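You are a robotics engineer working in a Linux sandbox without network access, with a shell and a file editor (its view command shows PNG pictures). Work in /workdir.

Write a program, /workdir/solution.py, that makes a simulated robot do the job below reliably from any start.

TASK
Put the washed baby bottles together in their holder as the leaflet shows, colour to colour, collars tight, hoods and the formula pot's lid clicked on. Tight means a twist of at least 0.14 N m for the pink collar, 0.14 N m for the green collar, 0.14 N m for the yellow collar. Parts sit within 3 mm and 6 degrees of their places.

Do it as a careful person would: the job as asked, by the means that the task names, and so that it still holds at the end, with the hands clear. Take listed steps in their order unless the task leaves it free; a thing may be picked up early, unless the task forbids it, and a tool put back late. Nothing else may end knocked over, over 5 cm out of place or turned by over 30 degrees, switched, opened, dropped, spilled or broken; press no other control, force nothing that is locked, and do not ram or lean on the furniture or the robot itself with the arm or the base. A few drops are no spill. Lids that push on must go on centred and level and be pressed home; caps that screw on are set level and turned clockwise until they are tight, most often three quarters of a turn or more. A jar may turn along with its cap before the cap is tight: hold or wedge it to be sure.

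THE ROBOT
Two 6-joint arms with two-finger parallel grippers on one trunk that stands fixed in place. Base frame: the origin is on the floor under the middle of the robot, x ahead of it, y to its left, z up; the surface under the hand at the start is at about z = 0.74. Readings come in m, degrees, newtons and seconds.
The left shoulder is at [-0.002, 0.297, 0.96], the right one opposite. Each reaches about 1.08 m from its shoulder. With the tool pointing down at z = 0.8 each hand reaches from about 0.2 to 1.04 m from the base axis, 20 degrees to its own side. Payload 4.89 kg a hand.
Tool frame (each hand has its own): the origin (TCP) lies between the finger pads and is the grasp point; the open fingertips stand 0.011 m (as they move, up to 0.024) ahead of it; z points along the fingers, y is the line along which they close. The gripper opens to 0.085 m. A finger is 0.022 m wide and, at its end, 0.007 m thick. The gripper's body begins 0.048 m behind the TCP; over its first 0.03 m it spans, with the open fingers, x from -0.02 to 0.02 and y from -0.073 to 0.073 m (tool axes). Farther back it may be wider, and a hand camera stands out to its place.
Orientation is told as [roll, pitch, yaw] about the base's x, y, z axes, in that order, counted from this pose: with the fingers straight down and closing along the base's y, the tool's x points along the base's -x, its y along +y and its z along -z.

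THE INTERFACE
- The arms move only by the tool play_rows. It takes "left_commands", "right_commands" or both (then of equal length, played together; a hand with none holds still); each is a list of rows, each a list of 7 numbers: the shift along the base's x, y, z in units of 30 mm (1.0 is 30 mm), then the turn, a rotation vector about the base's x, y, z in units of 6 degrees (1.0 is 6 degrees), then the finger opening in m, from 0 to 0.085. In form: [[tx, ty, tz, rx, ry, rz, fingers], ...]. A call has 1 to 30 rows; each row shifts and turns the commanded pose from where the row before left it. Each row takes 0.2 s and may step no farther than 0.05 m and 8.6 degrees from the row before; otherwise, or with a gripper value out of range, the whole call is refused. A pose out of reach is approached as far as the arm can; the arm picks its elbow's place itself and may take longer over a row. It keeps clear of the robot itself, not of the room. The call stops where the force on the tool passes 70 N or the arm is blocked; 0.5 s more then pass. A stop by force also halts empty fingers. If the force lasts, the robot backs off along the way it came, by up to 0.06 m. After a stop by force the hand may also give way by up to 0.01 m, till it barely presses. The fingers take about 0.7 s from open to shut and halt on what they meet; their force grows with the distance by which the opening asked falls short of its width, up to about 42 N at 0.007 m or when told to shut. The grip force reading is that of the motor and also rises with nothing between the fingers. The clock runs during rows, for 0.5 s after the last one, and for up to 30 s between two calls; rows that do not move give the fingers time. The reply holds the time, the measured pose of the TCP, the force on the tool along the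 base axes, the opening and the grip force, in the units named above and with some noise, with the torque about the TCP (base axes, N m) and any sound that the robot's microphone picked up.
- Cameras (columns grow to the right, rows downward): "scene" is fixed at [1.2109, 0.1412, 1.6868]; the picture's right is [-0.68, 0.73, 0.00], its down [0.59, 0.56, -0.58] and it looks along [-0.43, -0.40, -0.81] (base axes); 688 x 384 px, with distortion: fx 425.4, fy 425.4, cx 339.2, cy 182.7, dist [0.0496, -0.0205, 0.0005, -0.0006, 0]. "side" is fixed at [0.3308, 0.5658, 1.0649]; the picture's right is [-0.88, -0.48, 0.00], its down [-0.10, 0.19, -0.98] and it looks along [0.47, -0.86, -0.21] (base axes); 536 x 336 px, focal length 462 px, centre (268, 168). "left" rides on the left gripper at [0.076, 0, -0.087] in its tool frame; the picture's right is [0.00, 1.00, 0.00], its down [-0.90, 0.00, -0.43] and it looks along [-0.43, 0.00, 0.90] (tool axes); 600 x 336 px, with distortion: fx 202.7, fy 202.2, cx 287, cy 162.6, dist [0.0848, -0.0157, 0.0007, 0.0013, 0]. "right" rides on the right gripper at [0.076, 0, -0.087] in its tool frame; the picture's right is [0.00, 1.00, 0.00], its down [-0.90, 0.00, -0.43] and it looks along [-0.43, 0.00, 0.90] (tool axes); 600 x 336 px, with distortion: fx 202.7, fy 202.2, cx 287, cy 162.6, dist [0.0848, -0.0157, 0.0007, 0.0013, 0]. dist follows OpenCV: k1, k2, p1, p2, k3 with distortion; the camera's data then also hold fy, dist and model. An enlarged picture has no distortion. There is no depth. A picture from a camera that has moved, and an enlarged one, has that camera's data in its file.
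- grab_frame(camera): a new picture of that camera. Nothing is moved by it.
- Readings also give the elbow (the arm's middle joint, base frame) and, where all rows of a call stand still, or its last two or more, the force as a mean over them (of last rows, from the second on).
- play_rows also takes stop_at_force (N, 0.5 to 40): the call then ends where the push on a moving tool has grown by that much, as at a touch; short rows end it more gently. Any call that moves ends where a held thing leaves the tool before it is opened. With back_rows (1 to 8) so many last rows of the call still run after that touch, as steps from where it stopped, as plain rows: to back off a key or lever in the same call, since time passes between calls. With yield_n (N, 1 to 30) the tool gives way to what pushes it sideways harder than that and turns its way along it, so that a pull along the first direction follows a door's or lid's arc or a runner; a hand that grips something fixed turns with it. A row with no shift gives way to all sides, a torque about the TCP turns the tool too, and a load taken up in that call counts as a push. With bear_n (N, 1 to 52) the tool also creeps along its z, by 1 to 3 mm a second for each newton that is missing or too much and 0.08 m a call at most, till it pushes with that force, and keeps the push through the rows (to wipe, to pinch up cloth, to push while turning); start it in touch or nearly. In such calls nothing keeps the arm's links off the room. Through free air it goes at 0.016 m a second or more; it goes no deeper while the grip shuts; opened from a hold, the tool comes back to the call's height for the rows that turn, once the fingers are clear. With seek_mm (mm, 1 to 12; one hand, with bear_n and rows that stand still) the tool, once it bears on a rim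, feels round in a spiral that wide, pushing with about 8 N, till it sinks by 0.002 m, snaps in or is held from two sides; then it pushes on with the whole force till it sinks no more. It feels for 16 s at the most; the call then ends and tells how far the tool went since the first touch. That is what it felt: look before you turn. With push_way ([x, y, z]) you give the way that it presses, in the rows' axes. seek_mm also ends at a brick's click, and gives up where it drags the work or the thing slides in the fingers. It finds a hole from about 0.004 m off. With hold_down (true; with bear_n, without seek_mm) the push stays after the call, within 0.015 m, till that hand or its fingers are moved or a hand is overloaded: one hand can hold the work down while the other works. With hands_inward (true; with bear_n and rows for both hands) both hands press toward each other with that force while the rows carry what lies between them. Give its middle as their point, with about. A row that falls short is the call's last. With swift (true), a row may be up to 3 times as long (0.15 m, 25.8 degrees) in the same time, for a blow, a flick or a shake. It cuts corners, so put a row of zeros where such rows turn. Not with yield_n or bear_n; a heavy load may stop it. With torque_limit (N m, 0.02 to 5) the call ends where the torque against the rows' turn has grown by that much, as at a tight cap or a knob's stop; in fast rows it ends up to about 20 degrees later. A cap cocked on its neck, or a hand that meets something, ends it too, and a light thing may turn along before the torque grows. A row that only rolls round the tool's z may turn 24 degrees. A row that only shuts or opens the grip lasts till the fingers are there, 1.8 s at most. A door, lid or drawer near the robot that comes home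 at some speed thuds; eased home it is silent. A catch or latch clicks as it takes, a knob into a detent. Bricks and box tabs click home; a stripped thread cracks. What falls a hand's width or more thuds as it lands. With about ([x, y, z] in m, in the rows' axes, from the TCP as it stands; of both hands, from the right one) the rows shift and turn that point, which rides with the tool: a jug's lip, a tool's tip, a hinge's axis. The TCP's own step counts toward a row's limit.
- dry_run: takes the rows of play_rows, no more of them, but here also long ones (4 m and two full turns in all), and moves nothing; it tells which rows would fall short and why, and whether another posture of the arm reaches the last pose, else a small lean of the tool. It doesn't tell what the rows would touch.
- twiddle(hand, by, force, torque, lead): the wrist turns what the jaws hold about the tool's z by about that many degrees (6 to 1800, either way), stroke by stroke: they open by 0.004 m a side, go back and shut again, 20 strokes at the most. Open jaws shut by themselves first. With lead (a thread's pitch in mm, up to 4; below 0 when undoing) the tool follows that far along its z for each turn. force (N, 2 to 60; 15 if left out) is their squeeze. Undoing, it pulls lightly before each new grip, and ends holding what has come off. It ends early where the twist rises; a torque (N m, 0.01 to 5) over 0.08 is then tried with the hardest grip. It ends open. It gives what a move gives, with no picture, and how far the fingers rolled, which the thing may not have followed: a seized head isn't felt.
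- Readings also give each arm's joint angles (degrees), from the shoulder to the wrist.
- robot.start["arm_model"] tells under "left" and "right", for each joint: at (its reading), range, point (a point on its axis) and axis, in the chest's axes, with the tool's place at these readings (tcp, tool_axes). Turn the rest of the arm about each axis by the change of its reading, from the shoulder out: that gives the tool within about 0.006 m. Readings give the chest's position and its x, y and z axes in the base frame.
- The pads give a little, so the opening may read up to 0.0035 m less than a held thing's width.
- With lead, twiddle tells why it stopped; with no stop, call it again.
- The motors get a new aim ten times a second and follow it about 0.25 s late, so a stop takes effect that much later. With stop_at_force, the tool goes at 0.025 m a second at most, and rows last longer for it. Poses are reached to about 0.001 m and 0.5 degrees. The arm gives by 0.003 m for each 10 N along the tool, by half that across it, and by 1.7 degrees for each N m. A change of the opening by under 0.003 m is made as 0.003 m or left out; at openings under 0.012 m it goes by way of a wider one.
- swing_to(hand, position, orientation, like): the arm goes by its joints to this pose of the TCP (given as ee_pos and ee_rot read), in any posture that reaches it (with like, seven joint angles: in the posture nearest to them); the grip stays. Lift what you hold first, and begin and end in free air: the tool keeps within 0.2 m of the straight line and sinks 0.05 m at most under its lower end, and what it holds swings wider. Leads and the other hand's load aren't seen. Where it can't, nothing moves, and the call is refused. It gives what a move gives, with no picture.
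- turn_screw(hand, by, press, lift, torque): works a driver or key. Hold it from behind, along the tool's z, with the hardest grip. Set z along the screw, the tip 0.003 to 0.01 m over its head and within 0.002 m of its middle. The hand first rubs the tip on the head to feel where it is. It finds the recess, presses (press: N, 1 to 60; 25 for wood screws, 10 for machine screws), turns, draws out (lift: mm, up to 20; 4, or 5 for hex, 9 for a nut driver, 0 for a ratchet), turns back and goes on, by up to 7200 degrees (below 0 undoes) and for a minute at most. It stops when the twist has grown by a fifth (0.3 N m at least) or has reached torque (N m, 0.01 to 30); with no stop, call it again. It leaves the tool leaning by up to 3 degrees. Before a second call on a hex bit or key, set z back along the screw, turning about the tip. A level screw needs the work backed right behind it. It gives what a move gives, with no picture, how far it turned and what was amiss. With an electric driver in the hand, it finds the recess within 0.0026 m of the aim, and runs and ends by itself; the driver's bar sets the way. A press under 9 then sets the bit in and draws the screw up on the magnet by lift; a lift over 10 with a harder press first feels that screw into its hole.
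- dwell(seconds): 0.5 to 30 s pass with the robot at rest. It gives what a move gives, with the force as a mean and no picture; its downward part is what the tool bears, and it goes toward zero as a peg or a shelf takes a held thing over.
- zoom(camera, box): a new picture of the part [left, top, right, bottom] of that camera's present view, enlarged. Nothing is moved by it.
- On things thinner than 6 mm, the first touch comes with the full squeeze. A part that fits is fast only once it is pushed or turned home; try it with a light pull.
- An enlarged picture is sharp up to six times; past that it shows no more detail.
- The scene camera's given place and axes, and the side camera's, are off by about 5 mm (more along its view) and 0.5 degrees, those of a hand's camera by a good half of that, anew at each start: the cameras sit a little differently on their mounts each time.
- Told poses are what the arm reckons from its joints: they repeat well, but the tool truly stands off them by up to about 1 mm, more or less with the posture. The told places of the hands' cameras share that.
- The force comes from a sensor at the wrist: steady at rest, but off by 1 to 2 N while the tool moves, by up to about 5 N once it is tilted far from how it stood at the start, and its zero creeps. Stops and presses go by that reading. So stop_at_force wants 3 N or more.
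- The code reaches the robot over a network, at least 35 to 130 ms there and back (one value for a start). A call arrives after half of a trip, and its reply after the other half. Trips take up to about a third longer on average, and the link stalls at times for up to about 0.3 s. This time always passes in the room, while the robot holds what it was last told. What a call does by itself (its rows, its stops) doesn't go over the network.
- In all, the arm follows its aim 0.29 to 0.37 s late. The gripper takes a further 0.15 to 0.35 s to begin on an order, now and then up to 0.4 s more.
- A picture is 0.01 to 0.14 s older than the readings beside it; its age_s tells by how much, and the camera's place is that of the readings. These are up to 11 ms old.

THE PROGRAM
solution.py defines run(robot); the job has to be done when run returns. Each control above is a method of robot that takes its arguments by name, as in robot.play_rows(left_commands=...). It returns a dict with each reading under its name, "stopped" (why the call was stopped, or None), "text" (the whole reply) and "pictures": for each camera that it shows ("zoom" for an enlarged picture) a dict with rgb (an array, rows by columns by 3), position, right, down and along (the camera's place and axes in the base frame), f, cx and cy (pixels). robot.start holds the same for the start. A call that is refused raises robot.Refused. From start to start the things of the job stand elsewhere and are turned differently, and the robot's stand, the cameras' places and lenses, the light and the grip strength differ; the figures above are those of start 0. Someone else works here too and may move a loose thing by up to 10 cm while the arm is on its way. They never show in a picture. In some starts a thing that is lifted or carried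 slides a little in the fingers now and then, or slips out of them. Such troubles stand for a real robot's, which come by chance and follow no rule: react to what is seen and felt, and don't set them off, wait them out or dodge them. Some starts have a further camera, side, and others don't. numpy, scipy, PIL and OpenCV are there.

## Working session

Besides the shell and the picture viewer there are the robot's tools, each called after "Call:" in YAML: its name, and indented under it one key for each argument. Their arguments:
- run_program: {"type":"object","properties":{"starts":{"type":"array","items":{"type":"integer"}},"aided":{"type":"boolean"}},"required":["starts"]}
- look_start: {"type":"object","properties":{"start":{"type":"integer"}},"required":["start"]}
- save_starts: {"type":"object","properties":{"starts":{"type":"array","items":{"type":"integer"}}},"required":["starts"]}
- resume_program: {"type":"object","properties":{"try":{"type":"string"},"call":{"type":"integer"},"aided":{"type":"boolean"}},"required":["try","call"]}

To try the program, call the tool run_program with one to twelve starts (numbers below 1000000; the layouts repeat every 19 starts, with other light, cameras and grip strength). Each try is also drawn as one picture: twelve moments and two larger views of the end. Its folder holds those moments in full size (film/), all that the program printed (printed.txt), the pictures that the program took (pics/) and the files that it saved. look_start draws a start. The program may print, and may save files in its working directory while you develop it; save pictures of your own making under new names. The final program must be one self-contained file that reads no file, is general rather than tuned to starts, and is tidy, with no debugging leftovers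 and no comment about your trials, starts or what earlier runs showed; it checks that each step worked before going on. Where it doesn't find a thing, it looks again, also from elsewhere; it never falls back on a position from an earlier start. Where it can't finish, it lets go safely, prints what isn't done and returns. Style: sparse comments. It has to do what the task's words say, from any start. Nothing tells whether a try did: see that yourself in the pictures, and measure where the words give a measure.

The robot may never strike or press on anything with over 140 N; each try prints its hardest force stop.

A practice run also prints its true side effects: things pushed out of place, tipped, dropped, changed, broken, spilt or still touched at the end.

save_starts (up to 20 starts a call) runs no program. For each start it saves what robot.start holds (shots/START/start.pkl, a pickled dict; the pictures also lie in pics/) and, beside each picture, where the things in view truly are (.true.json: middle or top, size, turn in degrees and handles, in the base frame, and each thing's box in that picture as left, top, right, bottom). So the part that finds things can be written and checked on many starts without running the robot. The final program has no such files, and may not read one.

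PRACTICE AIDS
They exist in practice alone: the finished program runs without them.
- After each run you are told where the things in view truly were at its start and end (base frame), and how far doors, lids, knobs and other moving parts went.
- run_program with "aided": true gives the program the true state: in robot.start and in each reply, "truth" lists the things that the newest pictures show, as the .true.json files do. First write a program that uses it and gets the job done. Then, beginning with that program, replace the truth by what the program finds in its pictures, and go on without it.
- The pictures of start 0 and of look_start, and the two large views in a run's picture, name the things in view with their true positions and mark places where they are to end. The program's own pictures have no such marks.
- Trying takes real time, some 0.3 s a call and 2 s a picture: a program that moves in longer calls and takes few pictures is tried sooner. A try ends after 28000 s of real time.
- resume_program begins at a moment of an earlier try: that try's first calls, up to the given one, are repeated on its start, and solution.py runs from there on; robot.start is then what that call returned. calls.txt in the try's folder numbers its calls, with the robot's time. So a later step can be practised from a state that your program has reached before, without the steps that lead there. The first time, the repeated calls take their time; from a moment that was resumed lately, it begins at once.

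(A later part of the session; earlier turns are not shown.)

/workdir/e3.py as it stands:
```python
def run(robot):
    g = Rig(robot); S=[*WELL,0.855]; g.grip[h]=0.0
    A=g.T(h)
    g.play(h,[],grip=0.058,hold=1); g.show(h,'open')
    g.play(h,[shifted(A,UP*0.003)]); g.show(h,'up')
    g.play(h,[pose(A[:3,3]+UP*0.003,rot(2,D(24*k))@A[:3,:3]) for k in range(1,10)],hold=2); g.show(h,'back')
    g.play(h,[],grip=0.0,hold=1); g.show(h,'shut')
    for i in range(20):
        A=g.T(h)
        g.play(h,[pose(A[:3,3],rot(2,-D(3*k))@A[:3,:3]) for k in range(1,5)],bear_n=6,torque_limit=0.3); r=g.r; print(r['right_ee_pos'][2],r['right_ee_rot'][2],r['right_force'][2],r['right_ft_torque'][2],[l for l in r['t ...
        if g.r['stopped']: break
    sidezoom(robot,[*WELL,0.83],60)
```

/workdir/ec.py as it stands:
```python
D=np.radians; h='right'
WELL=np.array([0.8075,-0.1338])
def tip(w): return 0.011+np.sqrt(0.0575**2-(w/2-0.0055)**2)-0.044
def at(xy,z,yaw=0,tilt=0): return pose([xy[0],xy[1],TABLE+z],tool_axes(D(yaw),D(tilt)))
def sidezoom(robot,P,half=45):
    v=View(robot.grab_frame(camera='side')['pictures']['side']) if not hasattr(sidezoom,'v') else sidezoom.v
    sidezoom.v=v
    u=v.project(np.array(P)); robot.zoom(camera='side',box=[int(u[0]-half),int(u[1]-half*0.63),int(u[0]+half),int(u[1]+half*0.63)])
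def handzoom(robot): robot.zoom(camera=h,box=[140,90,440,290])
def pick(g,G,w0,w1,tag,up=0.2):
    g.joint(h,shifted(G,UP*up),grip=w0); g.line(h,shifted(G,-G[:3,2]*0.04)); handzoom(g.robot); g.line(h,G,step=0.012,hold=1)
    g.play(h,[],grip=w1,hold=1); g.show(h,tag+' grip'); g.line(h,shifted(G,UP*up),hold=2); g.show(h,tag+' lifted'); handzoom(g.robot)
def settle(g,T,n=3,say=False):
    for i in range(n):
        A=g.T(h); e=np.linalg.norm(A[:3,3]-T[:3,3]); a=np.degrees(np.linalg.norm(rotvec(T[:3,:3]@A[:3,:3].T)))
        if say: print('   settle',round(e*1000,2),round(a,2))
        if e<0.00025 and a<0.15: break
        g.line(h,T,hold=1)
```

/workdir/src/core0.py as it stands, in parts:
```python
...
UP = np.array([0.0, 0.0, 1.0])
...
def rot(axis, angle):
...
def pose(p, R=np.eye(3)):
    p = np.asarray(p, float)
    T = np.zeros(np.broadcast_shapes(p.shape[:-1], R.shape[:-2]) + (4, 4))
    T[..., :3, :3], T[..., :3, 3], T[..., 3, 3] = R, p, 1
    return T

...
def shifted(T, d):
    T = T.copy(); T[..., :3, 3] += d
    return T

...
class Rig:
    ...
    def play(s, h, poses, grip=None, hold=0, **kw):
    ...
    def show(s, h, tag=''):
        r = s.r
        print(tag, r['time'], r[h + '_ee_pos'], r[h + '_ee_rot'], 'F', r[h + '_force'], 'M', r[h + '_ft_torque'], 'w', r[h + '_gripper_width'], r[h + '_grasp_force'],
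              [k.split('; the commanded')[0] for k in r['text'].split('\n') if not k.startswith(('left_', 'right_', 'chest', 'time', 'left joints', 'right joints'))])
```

Call:
resume_program:
  try: "runs/011_start0"
  call: 128

```text
start 0: the program crashed; ended at 204 s after 3 calls; force stops 0; side effects: none; picture: runs/012_start0/film.png
truly, at the start (base frame, m): pink baby bottle middle [0.821, -0.471, 0.795], turned 53.0 degrees; vent tube middle [0.738, 0.057, 0.751], turned -42.0 degrees; teat middle [0.703, -0.391, 0.759], turned 116.0 degrees; green baby bottle middle [0.824, -0.006, 0.795], turned 106.0 degrees; vent tube middle [0.909, -0.208, 0.751], turned -29.0 degrees; teat middle [0.639, -0.422, 0.759], turned 172.0 degrees; yellow baby bottle middle [0.995, 0.02, 0.795], turned 24.0 degrees; vent tube middle [0.705, -0.231, 0.751], turned -100.0 degrees; teat middle [0.608, -0.511, 0.759], turned -98.0 degrees; formula pot middle [0.732, -0.569, 0.771], turned 77.0 degrees; pink collar middle [0.595, -0.114, 0.75], turned -67.0 degrees; pink hood middle [0.574, -0.425, 0.763], turned -14.0 degrees; green collar middle [0.833, -0.574, 0.75], turned -80.0 degrees; green hood middle [0.583, -0.216, 0.763], turned 56.0 degrees; yellow collar middle [0.902, -0.399, 0.75], turned 63.0 degrees; yellow hood middle [0.681, -0.125, 0.763], turned -5.0 degrees
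truly, at the end (base frame, m): pink baby bottle middle [0.808, -0.134, 0.801], turned 35.0 degrees; vent tube middle [0.738, 0.057, 0.751], turned -42.0 degrees; teat middle [0.703, -0.391, 0.759], turned 116.0 degrees; green baby bottle middle [0.824, -0.006, 0.795], turned 106.0 degrees; vent tube middle [0.909, -0.208, 0.751], turned -29.0 degrees; teat middle [0.808, -0.133, 0.878], turned -138.0 degrees; yellow baby bottle middle [0.995, 0.02, 0.795], turned 24.0 degrees; teat middle [0.608, -0.511, 0.759], turned -98.0 degrees; formula pot middle [0.732, -0.569, 0.771], turned 77.0 degrees; pink collar middle [0.808, -0.134, 0.856], turned -49.0 degrees; pink hood middle [0.574, -0.425, 0.763], turned -14.0 degrees; green collar middle [0.833, -0.574, 0.75], turned -80.0 degrees; green hood middle [0.583, -0.216, 0.763], turned 56.0 degrees; yellow collar middle [0.902, -0.399, 0.75], turned 63.0 degrees; yellow hood middle [0.681, -0.125, 0.763], turned -5.0 degrees; formula pot lid middle [1.076, -0.581, 0.746], turned -79.0 degrees
open 202.9 [0.8079, -0.1341, 0.8671] [0.2, -0.1, -102.0] F [-0.2, -0.5, 0.1] M [0.07, -0.04, 0.0] w 0.0584 0.0 []
up 203.8 [0.8079, -0.1341, 0.8671] [0.2, -0.1, -102.0] F [-0.3, -0.4, 0.0] M [0.05, -0.04, 0.01] w 0.0584 0.2 []
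Traceback (most recent call last):
  File "solution.py", line 255, in run
    g.play(h,[pose(A[:3,3]+UP*0.003,rot(2,D(24*k))@A[:3,:3]) for k in range(1,10)],hold=2); g.show(h,'back')
    ~~~~~~^^^^^^^^^^^^^^^^^^^^^^^^^^^^^^^^^^^^^^^^^^^^^^^^^^^^^^^^^^^^^^^^^^^^^^^^^^^^^^^^
  File "solution.py", line 90, in play
    s.r = s.robot.play_rows(**{h + '_commands': [[float(v) for v in r] for r in rows]}, **kw)
          ~~~~~~~~~~~~~~~~~^^^^^^^^^^^^^^^^^^^^^^^^^^^^^^^^^^^^^^^^^^^^^^^^^^^^^^^^^^^^^^^^^^
Refused: row 1 steps farther than a row can; nothing moved
```

```bash
cd /workdir; sed -i 's/g.play(h,\[pose(A\[:3,3\]+UP\*0.003,rot(2,D(24\*k))/A=g.T(h); g.play(h,[pose(A[:3,3],rot(2,D(24*k))/' e3.py
cat src/core0.py src/cam0.py src/fit0.py ec.py e3.py > solution.py
```

```text
(no output)
```

Call:
resume_program:
  try: "runs/011_start0"
  call: 128

```text
start 0: the program ran to its end; ended at 239 s after 26 calls; force stops 0; side effects: feed pink collar is still touched; picture: runs/013_start0/film.png
truly, at the start (base frame, m): pink baby bottle middle [0.821, -0.471, 0.795], turned 53.0 degrees; vent tube middle [0.738, 0.057, 0.751], turned -42.0 degrees; teat middle [0.703, -0.391, 0.759], turned 116.0 degrees; green baby bottle middle [0.824, -0.006, 0.795], turned 106.0 degrees; vent tube middle [0.909, -0.208, 0.751], turned -29.0 degrees; teat middle [0.639, -0.422, 0.759], turned 172.0 degrees; yellow baby bottle middle [0.995, 0.02, 0.795], turned 24.0 degrees; vent tube middle [0.705, -0.231, 0.751], turned -100.0 degrees; teat middle [0.608, -0.511, 0.759], turned -98.0 degrees; formula pot middle [0.732, -0.569, 0.771], turned 77.0 degrees; pink collar middle [0.595, -0.114, 0.75], turned -67.0 degrees; pink hood middle [0.574, -0.425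, 0.763], turned -14.0 degrees; green collar middle [0.833, -0.574, 0.75], turned -80.0 degrees; green hood middle [0.583, -0.216, 0.763], turned 56.0 degrees; yellow collar middle [0.902, -0.399, 0.75], turned 63.0 degrees; yellow hood middle [0.681, -0.125, 0.763], turned -5.0 degrees
truly, at the end (base frame, m): pink baby bottle middle [0.808, -0.133, 0.801], turned -104.0 degrees; vent tube middle [0.738, 0.057, 0.751], turned -42.0 degrees; teat middle [0.703, -0.391, 0.759], turned 116.0 degrees; green baby bottle middle [0.824, -0.006, 0.795], turned 106.0 degrees; vent tube middle [0.909, -0.208, 0.751], turned -29.0 degrees; teat middle [0.808, -0.134, 0.878], turned 84.0 degrees; yellow baby bottle middle [0.995, 0.02, 0.795], turned 24.0 degrees; teat middle [0.608, -0.511, 0.759], turned -98.0 degrees; formula pot middle [0.732, -0.569, 0.771], turned 77.0 degrees; pink collar middle [0.808, -0.133, 0.855], turned 71.0 degrees; pink hood middle [0.574, -0.425, 0.763], turned -14.0 degrees; green collar middle [0.833, -0.574, 0.75], turned -80.0 degrees; green hood middle [0.583, -0.216, 0.763], turned 56.0 degrees; yellow collar middle [0.902, -0.399, 0.75], turned 63.0 degrees; yellow hood middle [0.681, -0.125, 0.763], turned -5.0 degrees; formula pot lid middle [1.076, -0.581, 0.746], turned -79.0 degrees
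open 203.1 [0.8079, -0.1341, 0.8671] [0.2, -0.1, -102.0] F [-0.3, -0.6, 0.1] M [0.07, -0.06, 0.02] w 0.0584 0.0 []
up 204.1 [0.8079, -0.1341, 0.8671] [0.2, -0.1, -102.0] F [-0.3, -0.6, 0.0] M [0.08, -0.05, 0.02] w 0.0584 0.2 []
back 207.0 [0.8082, -0.1336, 0.8665] [0.1, -0.1, 114.3] F [0.0, -0.7, -0.5] M [0.1, -0.01, 0.0] w 0.0584 0.1 []
shut 209.1 [0.8081, -0.1336, 0.8667] [0.1, -0.1, 114.2] F [0.2, -1.1, -0.6] M [0.14, 0.02, 0.0] w 0.0481 41.2 []
0.8665 102.1 5.4 0.04 []
0.8663 90.1 5.9 0.02 []
0.8662 78.3 5.9 0.04 []
0.8661 66.2 5.3 0.04 []
0.866 54.2 5.7 0.05 []
0.8659 42.2 5.0 0.03 []
0.8658 30.1 5.1 0.04 []
0.8657 18.2 5.5 0.04 []
0.8657 6.3 5.9 0.05 []
0.8657 -5.6 5.4 0.07 []
0.8657 -17.8 5.8 0.06 []
0.8657 -29.6 5.5 0.05 []
0.8657 -41.5 5.3 0.05 []
0.8656 -53.6 5.6 0.04 []
0.8657 -65.5 5.7 0.08 []
0.8656 -77.8 6.2 0.09 []
0.8656 -89.8 7.2 0.07 []
0.8656 -101.7 7.2 0.05 []
0.8656 -113.7 5.8 0.05 []
0.8656 -125.6 5.4 0.05 []
```

```bash
cd /workdir; tail -1 runs/013_start0/calls.txt; cat >> ec.py <<'EOF'
def brief(g,tag=''):
    r=g.r; print(tag,r[h+'_ee_pos'],r[h+'_ee_rot'][2],r[h+'_force'],r[h+'_ft_torque'][2],[l[:90] for l in r['text'].split('\n') if 'heard' in l or 'stopped' in l])
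EOF
cat > e3.py <<'EOF'
def run(robot):
    g = Rig(robot); S=[*WELL,0.855]; g.grip[h]=0.0
    A=g.T(h)
    g.play(h,[],grip=0.058,hold=1)
    g.play(h,[shifted(A,UP*0.006)])
    A=g.T(h); g.play(h,[pose(A[:3,3],rot(2,D(22*k))@A[:3,:3]) for k in range(1,10)],hold=2)
    T=at(WELL,0.129,72); settle(g,T,say=True)
    g.play(h,[],grip=0.0,hold=1); brief(g,'shut')
    for F in (15,25,35):
      g.play(h,[],hold=8,bear_n=F); brief(g,f'bear {F}')
      for i in range(4):
        A=g.T(h)
        g.play(h,[pose(A[:3,3],rot(2,-D(1.5*k))@A[:3,:3]) for k in range(1,5)],bear_n=F,torque_limit=0.4); brief(g)
      sidezoom(robot,[*WELL,0.83],60)
EOF
cat src/core0.py src/cam0.py src/fit0.py ec.py e3.py > solution.py
```

```text
154 239.2 s zoom
```

Call:
resume_program:
  try: "runs/013_start0"
  call: 154

```text
start 0: the program ran to its end; ended at 279 s after 26 calls; force stops 0; side effects: feed pink collar is still touched; picture: runs/014_start0/film.png
truly, at the start (base frame, m): pink baby bottle middle [0.821, -0.471, 0.795], turned 53.0 degrees; vent tube middle [0.738, 0.057, 0.751], turned -42.0 degrees; teat middle [0.703, -0.391, 0.759], turned 116.0 degrees; green baby bottle middle [0.824, -0.006, 0.795], turned 106.0 degrees; vent tube middle [0.909, -0.208, 0.751], turned -29.0 degrees; teat middle [0.639, -0.422, 0.759], turned 172.0 degrees; yellow baby bottle middle [0.995, 0.02, 0.795], turned 24.0 degrees; vent tube middle [0.705, -0.231, 0.751], turned -100.0 degrees; teat middle [0.608, -0.511, 0.759], turned -98.0 degrees; formula pot middle [0.732, -0.569, 0.771], turned 77.0 degrees; pink collar middle [0.595, -0.114, 0.75], turned -67.0 degrees; pink hood middle [0.574, -0.425, 0.763], turned -14.0 degrees; green collar middle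 [0.833, -0.574, 0.75], turned -80.0 degrees; green hood middle [0.583, -0.216, 0.763], turned 56.0 degrees; yellow collar middle [0.902, -0.399, 0.75], turned 63.0 degrees; yellow hood middle [0.681, -0.125, 0.763], turned -5.0 degrees
truly, at the end (base frame, m): pink baby bottle middle [0.811, -0.134, 0.802], turned -150.0 degrees; vent tube middle [0.738, 0.057, 0.751], turned -42.0 degrees; teat middle [0.703, -0.391, 0.759], turned 116.0 degrees; green baby bottle middle [0.824, -0.006, 0.795], turned 106.0 degrees; vent tube middle [0.909, -0.208, 0.751], turned -29.0 degrees; teat middle [0.813, -0.134, 0.879], turned 36.0 degrees; yellow baby bottle middle [0.995, 0.02, 0.795], turned 24.0 degrees; teat middle [0.608, -0.511, 0.759], turned -98.0 degrees; formula pot middle [0.732, -0.569, 0.771], turned 77.0 degrees; pink collar middle [0.812, -0.134, 0.855], turned 8.0 degrees; pink hood middle [0.574, -0.425, 0.763], turned -14.0 degrees; green collar middle [0.833, -0.574, 0.75], turned -80.0 degrees; green hood middle [0.583, -0.216, 0.763], turned 56.0 degrees; yellow collar middle [0.902, -0.399, 0.75], turned 63.0 degrees; yellow hood middle [0.681, -0.125, 0.763], turned -5.0 degrees; formula pot lid middle [1.076, -0.581, 0.746], turned -79.0 degrees
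   settle 0.52 0.42
   settle 0.47 0.17
   settle 0.47 0.17
shut [0.807, -0.1344, 0.8698] 71.9 [0.5, -0.5, 0.2] 0.0 []
bear 15 [0.8075, -0.1342, 0.8693] 71.9 [-1.1, -1.4, 15.1] 0.02 []
 [0.8082, -0.1343, 0.8692] 66.3 [-2.0, -1.1, 14.9] 0.06 []
 [0.8078, -0.1343, 0.8692] 60.5 [-0.9, -0.3, 14.9] 0.06 []
 [0.8077, -0.134, 0.8692] 54.2 [-2.1, -1.2, 14.9] 0.04 []
 [0.8077, -0.134, 0.8692] 48.3 [-2.3, -1.4, 15.3] 0.06 []
bear 25 [0.8084, -0.1339, 0.8689] 48.1 [-2.9, -1.4, 25.8] 0.0 []
 [0.8087, -0.1339, 0.8688] 42.4 [-3.4, -1.2, 25.7] 0.1 []
 [0.8086, -0.1339, 0.8688] 36.3 [-3.0, -1.0, 23.8] 0.1 []
 [0.8087, -0.1338, 0.8687] 30.4 [-2.5, -0.6, 25.6] 0.06 []
 [0.8084, -0.1338, 0.8687] 24.6 [-1.1, -1.1, 24.7] 0.11 []
bear 35 [0.809, -0.1338, 0.8683] 24.3 [-2.8, -1.7, 34.7] 0.0 []
 [0.8094, -0.1339, 0.8681] 21.9 [-1.5, -0.2, 3.2] 0.02 ['stopped in row 3 (right hand): the torque grew by the amount asked; the commanded pose is ']
 [0.8106, -0.1337, 0.8673] 16.6 [-7.1, -1.6, 34.8] 0.18 []
 [0.8109, -0.134, 0.8669] 10.7 [-5.1, -2.6, 34.1] 0.17 []
 [0.8115, -0.1339, 0.8675] 7.0 [-2.9, 0.0, 3.9] 0.01 ['stopped in row 4 (right hand): the torque grew by the amount asked; the commanded pose is ']
```

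```bash
cd /workdir; cat > e3.py <<'EOF'
def run(robot):
    g = Rig(robot); S=[*WELL,0.855]; g.grip[h]=0.0
    A=g.T(h)
    g.play(h,[],grip=0.058,hold=1)
    g.play(h,[shifted(A,UP*0.006)])
    A=g.T(h); g.play(h,[pose(A[:3,3],rot(2,D(22*k))@A[:3,:3]) for k in range(1,11)],hold=2)
    T=at(WELL,0.130,118); settle(g,T)
    g.play(h,[],grip=0.0,hold=1); brief(g,'shut')
    def rows(rs,**kw): g.r=robot.play_rows(right_commands=[[*(np.array(r[:3])/0.03),*(np.degrees(r[3:])/6),0.0] for r in np.array(rs,float).tolist()],**kw)
    rows([[0,0,-0.00006,0,0,-D(7.5)]]*16); brief(g,'run in')
    piv=np.r_[WELL,0.759]; ax=np.array([0,1.0,0])
    for i in range(12):
        A=g.T(h); w=ax*D(0.5); rows([[*np.cross(w,A[:3,3]-piv),*w],[0]*6,[0]*6]); g.show(h,f'lean {i}')
        F=np.array(g.r['right_force']); M=np.array(g.r['right_ft_torque'])+np.cross(A[:3,3]-piv,F)
        if abs(M@ax)>0.7: break
    z=g.T(h)[:3,2]
    for i in range(14):
        rows([[0,0,0,*(z*D(1.5))]]*2); brief(g,str(M.round(2)))
        if g.r['right_ft_torque'][2]>0.3: break
    sidezoom(robot,[*WELL,0.83],60)
EOF
cat src/core0.py src/cam0.py src/fit0.py ec.py e3.py > solution.py
```

```text
(no output)
```

Call:
resume_program:
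  try: "runs/011_start0"
  call: 128

```text
start 0: the program ran to its end; ended at 247 s after 36 calls; force stops 0; side effects: feed pink collar is still touched; picture: runs/015_start0/film.png
truly, at the start (base frame, m): pink baby bottle middle [0.821, -0.471, 0.795], turned 53.0 degrees; vent tube middle [0.738, 0.057, 0.751], turned -42.0 degrees; teat middle [0.703, -0.391, 0.759], turned 116.0 degrees; green baby bottle middle [0.824, -0.006, 0.795], turned 106.0 degrees; vent tube middle [0.909, -0.208, 0.751], turned -29.0 degrees; teat middle [0.639, -0.422, 0.759], turned 172.0 degrees; yellow baby bottle middle [0.995, 0.02, 0.795], turned 24.0 degrees; vent tube middle [0.705, -0.231, 0.751], turned -100.0 degrees; teat middle [0.608, -0.511, 0.759], turned -98.0 degrees; formula pot middle [0.732, -0.569, 0.771], turned 77.0 degrees; pink collar middle [0.595, -0.114, 0.75], turned -67.0 degrees; pink hood middle [0.574, -0.425, 0.763], turned -14.0 degrees; green collar middle [0.833, -0.574, 0.75], turned -80.0 degrees; green hood middle [0.583, -0.216, 0.763], turned 56.0 degrees; yellow collar middle [0.902, -0.399, 0.75], turned 63.0 degrees; yellow hood middle [0.681, -0.125, 0.763], turned -5.0 degrees
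truly, at the end (base frame, m): pink baby bottle middle [0.812, -0.133, 0.803], turned -13.0 degrees; vent tube middle [0.738, 0.057, 0.751], turned -42.0 degrees; teat middle [0.703, -0.391, 0.759], turned 116.0 degrees; green baby bottle middle [0.824, -0.006, 0.795], turned 106.0 degrees; vent tube middle [0.909, -0.208, 0.751], turned -29.0 degrees; teat middle [0.819, -0.133, 0.879], turned 175.0 degrees; yellow baby bottle middle [0.995, 0.02, 0.795], turned 24.0 degrees; teat middle [0.608, -0.511, 0.759], turned -98.0 degrees; formula pot middle [0.732, -0.569, 0.771], turned 77.0 degrees; pink collar middle [0.817, -0.133, 0.856], turned 149.0 degrees; pink hood middle [0.574, -0.425, 0.763], turned -14.0 degrees; green collar middle [0.833, -0.574, 0.75], turned -80.0 degrees; green hood middle [0.583, -0.216, 0.763], turned 56.0 degrees; yellow collar middle [0.902, -0.399, 0.75], turned 63.0 degrees; yellow hood middle [0.681, -0.125, 0.763], turned -5.0 degrees; formula pot lid middle [1.076, -0.581, 0.746], turned -79.0 degrees
 -2.1 [-0.9, -1.3, 3.4] 0.05 []
lean 0 217.4 [0.8079, -0.1333, 0.8694] [-0.4, 0.6, -2.3] F [-0.7, 0.0, 2.8] M [0.15, 0.12, 0.01] w 0.0481 41.3 []
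lean 1 218.7 [0.8094, -0.1334, 0.8693] [-0.4, 1.3, -2.3] F [-0.6, -0.2, 2.8] M [0.03, -0.01, 0.01] w 0.0481 41.3 []
lean 2 220.0 [0.8094, -0.1334, 0.8693] [-0.4, 1.3, -2.3] F [-0.7, -0.3, 2.9] M [0.05, -0.04, 0.0] w 0.0481 42.1 []
lean 3 221.3 [0.8109, -0.1334, 0.8695] [-0.4, 2.0, -2.4] F [-1.2, -0.4, 4.0] M [0.01, -0.07, 0.01] w 0.0481 42.2 []
lean 4 222.6 [0.8124, -0.1333, 0.8698] [-0.4, 2.6, -2.0] F [-1.6, -1.2, 5.4] M [0.08, -0.06, -0.03] w 0.0481 41.2 []
lean 5 223.9 [0.813, -0.1334, 0.8699] [-0.4, 3.2, -2.1] F [-1.2, -0.4, 4.3] M [0.02, -0.13, -0.02] w 0.0481 41.4 []
lean 6 225.2 [0.8143, -0.1334, 0.87] [-0.4, 3.8, -2.2] F [-1.5, -0.5, 5.0] M [0.02, -0.11, -0.01] w 0.0481 41.5 []
lean 7 226.5 [0.8147, -0.1337, 0.87] [-0.4, 4.0, -2.2] F [-2.2, -0.1, 5.8] M [0.11, -0.02, 0.0] w 0.0481 41.5 []
lean 8 227.8 [0.816, -0.1337, 0.8702] [-0.4, 4.7, -2.3] F [-1.7, -0.8, 5.3] M [0.09, 0.07, -0.01] w 0.0481 41.7 []
lean 9 229.1 [0.8173, -0.1335, 0.8703] [-0.4, 5.4, -2.4] F [-1.8, -0.7, 4.5] M [0.04, 0.08, -0.01] w 0.0481 41.4 []
lean 10 230.4 [0.8176, -0.1335, 0.8702] [-0.5, 5.6, -2.2] F [-2.2, -1.0, 6.7] M [0.09, 0.01, -0.07] w 0.0481 41.6 []
lean 11 231.7 [0.8188, -0.1334, 0.8703] [-0.5, 6.2, -2.2] F [-3.3, -0.6, 7.8] M [0.01, -0.08, -0.01] w 0.0481 41.0 []
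[ 0.08 -0.53 -0.02] [0.8185, -0.1336, 0.8702] -4.9 [-1.7, -0.1, 8.0] 0.08 []
[ 0.08 -0.53 -0.02] [0.8189, -0.1335, 0.8702] -8.0 [-2.9, 0.2, 7.4] 0.06 []
[ 0.08 -0.53 -0.02] [0.8188, -0.1333, 0.8702] -11.1 [-2.7, -0.4, 7.6] 0.05 []
[ 0.08 -0.53 -0.02] [0.8189, -0.1335, 0.8702] -14.0 [-1.4, 0.2, 6.9] 0.05 []
[ 0.08 -0.53 -0.02] [0.819, -0.1332, 0.8702] -17.1 [-2.6, -0.3, 7.0] 0.06 []
[ 0.08 -0.53 -0.02] [0.8189, -0.1331, 0.8702] -20.1 [-1.2, -0.2, 7.2] 0.06 []
[ 0.08 -0.53 -0.02] [0.8192, -0.1335, 0.8702] -23.0 [-0.6, -0.5, 7.2] 0.06 []
[ 0.08 -0.53 -0.02] [0.8192, -0.1333, 0.8703] -26.0 [-2.0, -0.4, 7.1] 0.08 []
[ 0.08 -0.53 -0.02] [0.819, -0.1335, 0.8702] -28.9 [-3.0, -0.1, 7.2] 0.13 []
[ 0.08 -0.53 -0.02] [0.819, -0.1333, 0.8702] -31.9 [-2.4, -0.5, 7.0] 0.15 []
[ 0.08 -0.53 -0.02] [0.8186, -0.133, 0.8703] -34.8 [-2.3, -0.2, 6.5] 0.17 []
[ 0.08 -0.53 -0.02] [0.819, -0.1335, 0.8703] -37.7 [-2.3, 0.0, 7.4] 0.15 []
[ 0.08 -0.53 -0.02] [0.8191, -0.133, 0.8702] -40.9 [-3.0, -0.1, 7.0] 0.1 []
[ 0.08 -0.53 -0.02] [0.8191, -0.133, 0.8702] -44.2 [-2.4, -0.2, 6.8] -0.01 []
```

```bash
cd /workdir; ls; cat src/core0.py src/cam0.py
```

```text
cam.py
dv.py
e1.py
e2.py
e3.py
ec.py
pics
runs
shots
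solution.py
src
start0
t1.py
t2.py
t3.py
t4.py
t5.py
t6.py
t7.py
tile.py
truth.py
v
import numpy as np
import cv2
from scipy.optimize import least_squares
from scipy.spatial.transform import Rotation

TABLE = 0.74
UP = np.array([0.0, 0.0, 1.0])
DOWN_AXES = np.diag([-1.0, 1.0, -1.0])
SIDE = {'right': 1.0, 'left': -1.0}
UPPER, FORE, D4, D5, D6 = 0.425, 0.392, 0.134, 0.1, 0.242
Q_LO = np.radians([-165, -90, 8, -62, 12, -171])
Q_HI = np.radians([165, 108, 160, 269, 166, 171])
FLANGE = np.array([[-1.0, 0, 0], [0, 0, 1], [0, 1, 0]])

def rot(axis, angle):
    angle = np.asarray(angle, float)
    c, s = np.cos(angle), np.sin(angle)
    i, j = (axis + 1) % 3, (axis + 2) % 3
    R = np.zeros(angle.shape + (3, 3))
    R[..., axis, axis] = 1
    R[..., i, i] = R[..., j, j] = c
    R[..., j, i], R[..., i, j] = s, -s
    return R

def pose(p, R=np.eye(3)):
    p = np.asarray(p, float)
    T = np.zeros(np.broadcast_shapes(p.shape[:-1], R.shape[:-2]) + (4, 4))
    T[..., :3, :3], T[..., :3, 3], T[..., 3, 3] = R, p, 1
    return T

def tool_axes(yaw, tilt=0.0):
    return rot(2, yaw) @ rot(1, -np.asarray(tilt, float)) @ DOWN_AXES

def shifted(T, d):
    T = T.copy(); T[..., :3, 3] += d
    return T

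def rotvec(R): return Rotation.from_matrix(R).as_rotvec()
def turn(v): return Rotation.from_rotvec(v).as_matrix()

def fk(hand, q, links=False):
    q = np.asarray(q, float); s = SIDE[hand]
    m = np.array([1, s, 1.0])
    R1 = rot(2, q[..., 0]); R2 = R1 @ rot(1, q[..., 1]); R3 = R2 @ rot(1, q[..., 2]); R4 = R3 @ rot(1, -q[..., 3])
    R = R4 @ rot(0, -q[..., 4]) @ rot(1, q[..., 5]) @ FLANGE
    base = np.array([0.06, -0.42, 0.96]) + 0 * R1[..., 0]
    elbow = base + UPPER * R2[..., 2]
    w1 = elbow + FORE * R3[..., 2]
    w3 = w1 + D4 * R1[..., 1] + D5 * R4[..., 0]
    T = pose((w3 + D6 * R[..., 2]) * m, m[:, None] * R * m)
    if links:
        return T, [v * m for v in (base, elbow, w1, w3, R1[..., 1], R4[..., 0])]
    return T

def ik(hand, T):
    m = np.array([1, SIDE[hand], 1.0])
    R = m[:, None] * T[..., :3, :3] * m
    w = T[..., :3, 3] * m - D6 * R[..., 2] - [0.06, -0.42, 0.96]
    rho = np.hypot(w[..., 0], w[..., 1])
    with np.errstate(invalid='ignore'):
        q1 = np.arctan2(w[..., 1], w[..., 0]) - np.arcsin(D4 / rho)
        R = rot(2, -q1) @ R
        q5 = np.arccos(np.clip(R[..., 1, 2], -1, 1))
        phi = np.arctan2(-R[..., 0, 2], -R[..., 2, 2])
        r, z = np.sqrt(rho ** 2 - D4 ** 2) - D5 * np.cos(phi), w[..., 2] + D5 * np.sin(phi)
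        q3 = np.arccos((r * r + z * z - UPPER ** 2 - FORE ** 2) / (2 * UPPER * FORE))
        q2 = np.arctan2(r, z) - np.arctan2(FORE * np.sin(q3), UPPER + FORE * np.cos(q3))
        E = rot(0, q5) @ rot(1, -phi) @ R @ FLANGE.T
        q = np.stack([q1, q2, q3, q2 + q3 - phi, q5, np.arctan2(E[..., 0, 2], E[..., 0, 0])], -1)
        return np.where(((q >= Q_LO) & (q <= Q_HI)).all(-1, keepdims=True), q, np.nan)

class Rig:
    def __init__(s, robot):
        s.robot = robot; s.r = robot.start
        s.grip = {'left': 0.085, 'right': 0.085}
    def T(s, h):
        return pose(s.r[h + '_ee_pos'], Rotation.from_euler('xyz', s.r[h + '_ee_rot'], degrees=True).as_matrix() @ DOWN_AXES)
    def q(s, h):
        return np.radians(np.delete(s.r[h + '_joint angles'], 2))
    def play(s, h, poses, grip=None, hold=0, **kw):
        if grip is not None: s.grip[h] = grip
        poses = list(poses)
        while True:
            part, poses = poses[:28], poses[28:]
            prev, rows = s.T(h), []
            for P in part:
                rows.append([*((P[:3, 3] - prev[:3, 3]) / 0.03), *(np.degrees(rotvec(P[:3, :3] @ prev[:3, :3].T)) / 6), s.grip[h]])
                prev = P
            if not poses: rows += [[0, 0, 0, 0, 0, 0, s.grip[h]]] * hold
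            s.r = s.robot.play_rows(**{h + '_commands': [[float(v) for v in r] for r in rows]}, **kw)
            if s.r['stopped'] or not poses: return s.r['stopped']
    def line(s, h, T, step=0.03, deg=7, **kw):
        A = s.T(h); d = T[:3, 3] - A[:3, 3]; w = rotvec(T[:3, :3] @ A[:3, :3].T)
        n = int(max(np.linalg.norm(d) / step, np.degrees(np.linalg.norm(w)) / deg)) + 1
        return s.play(h, [pose(A[:3, 3] + d * t, turn(w * t) @ A[:3, :3]) for t in np.arange(1, n + 1) / n], **kw)
    def joint(s, h, T, **kw):
        q0, q1 = ik(h, s.T(h)), ik(h, T)
        if np.isnan(q0).any(): q0 = s.q(h)
        assert not np.isnan(q1).any(), T
        for n in range(1, 200):
            P = fk(h, q0 + (q1 - q0) * (np.arange(n + 1) / n)[:, None])
            if np.linalg.norm(np.diff(P[:, :3, 3], axis=0), axis=1).max() < 0.04 and np.linalg.norm(rotvec(P[1:, :3, :3] @ P[:-1, :3, :3].transpose(0, 2, 1)), axis=1).max() < np.radians(7.5): break
        return s.play(h, P[1:], **kw)
    def show(s, h, tag=''):
        r = s.r
        print(tag, r['time'], r[h + '_ee_pos'], r[h + '_ee_rot'], 'F', r[h + '_force'], 'M', r[h + '_ft_torque'], 'w', r[h + '_gripper_width'], r[h + '_grasp_force'],
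              [k.split('; the commanded')[0] for k in r['text'].split('\n') if not k.startswith(('left_', 'right_', 'chest', 'time', 'left joints', 'right joints'))])
from scipy.ndimage import map_coordinates
class View:
    def __init__(s, pic, fix=np.zeros(6)):
        s.rgb = np.asarray(pic['rgb'], np.float32)
        u, _, v = np.linalg.svd(np.array([pic['right'], pic['down'], pic['along']], float).T)
        s.told = pose(pic['position'], u @ v)
        s.f = np.array([pic['f'], pic.get('fy', pic['f'])]); s.c = np.array([pic['cx'], pic['cy']])
        s.dist = np.array(pic.get('dist', np.zeros(5)), float)
        s.correct(fix)
    def correct(s, fix):
        T = s.told @ pose(fix[:3], turn(fix[3:])); s.p, s.R = T[:3, 3], T[:3, :3]
    def project(s, P):
        c = (P - s.p) @ s.R
        z = np.maximum(c[..., 2], 1e-3)
        x, y = np.clip(c[..., 0] / z, -2.2, 2.2), np.clip(c[..., 1] / z, -2.2, 2.2)
        k1, k2, p1, p2, _ = s.dist; r = x * x + y * y; rr=np.minimum(r,3.2); g = 1 + k1 * rr + k2 * rr * rr
        return np.stack([x * g + 2 * p1 * x * y + p2 * (r + 2 * x * x), y * g + p1 * (r + 2 * y * y) + 2 * p2 * x * y], -1) * s.f + s.c
    def rays(s, uv):
        K = np.array([[s.f[0], 0, s.c[0]], [0, s.f[1], s.c[1]], [0, 0, 1]])
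        n = cv2.undistortPoints(np.asarray(uv, float).reshape(-1, 1, 2), K, s.dist)[:, 0]
        return np.c_[n, np.ones(len(n))] @ s.R.T
    def onto(s, uv, z):
        d = s.rays(uv); return s.p + d * ((z - s.p[2]) / d[:, 2])[:, None]
    def sample(s, uv, img=None):
        img = s.rgb if img is None else img
        return np.stack([map_coordinates(img[..., k], [uv[..., 1], uv[..., 0]], order=1, cval=np.nan) for k in range(img.shape[2])], -1)
```

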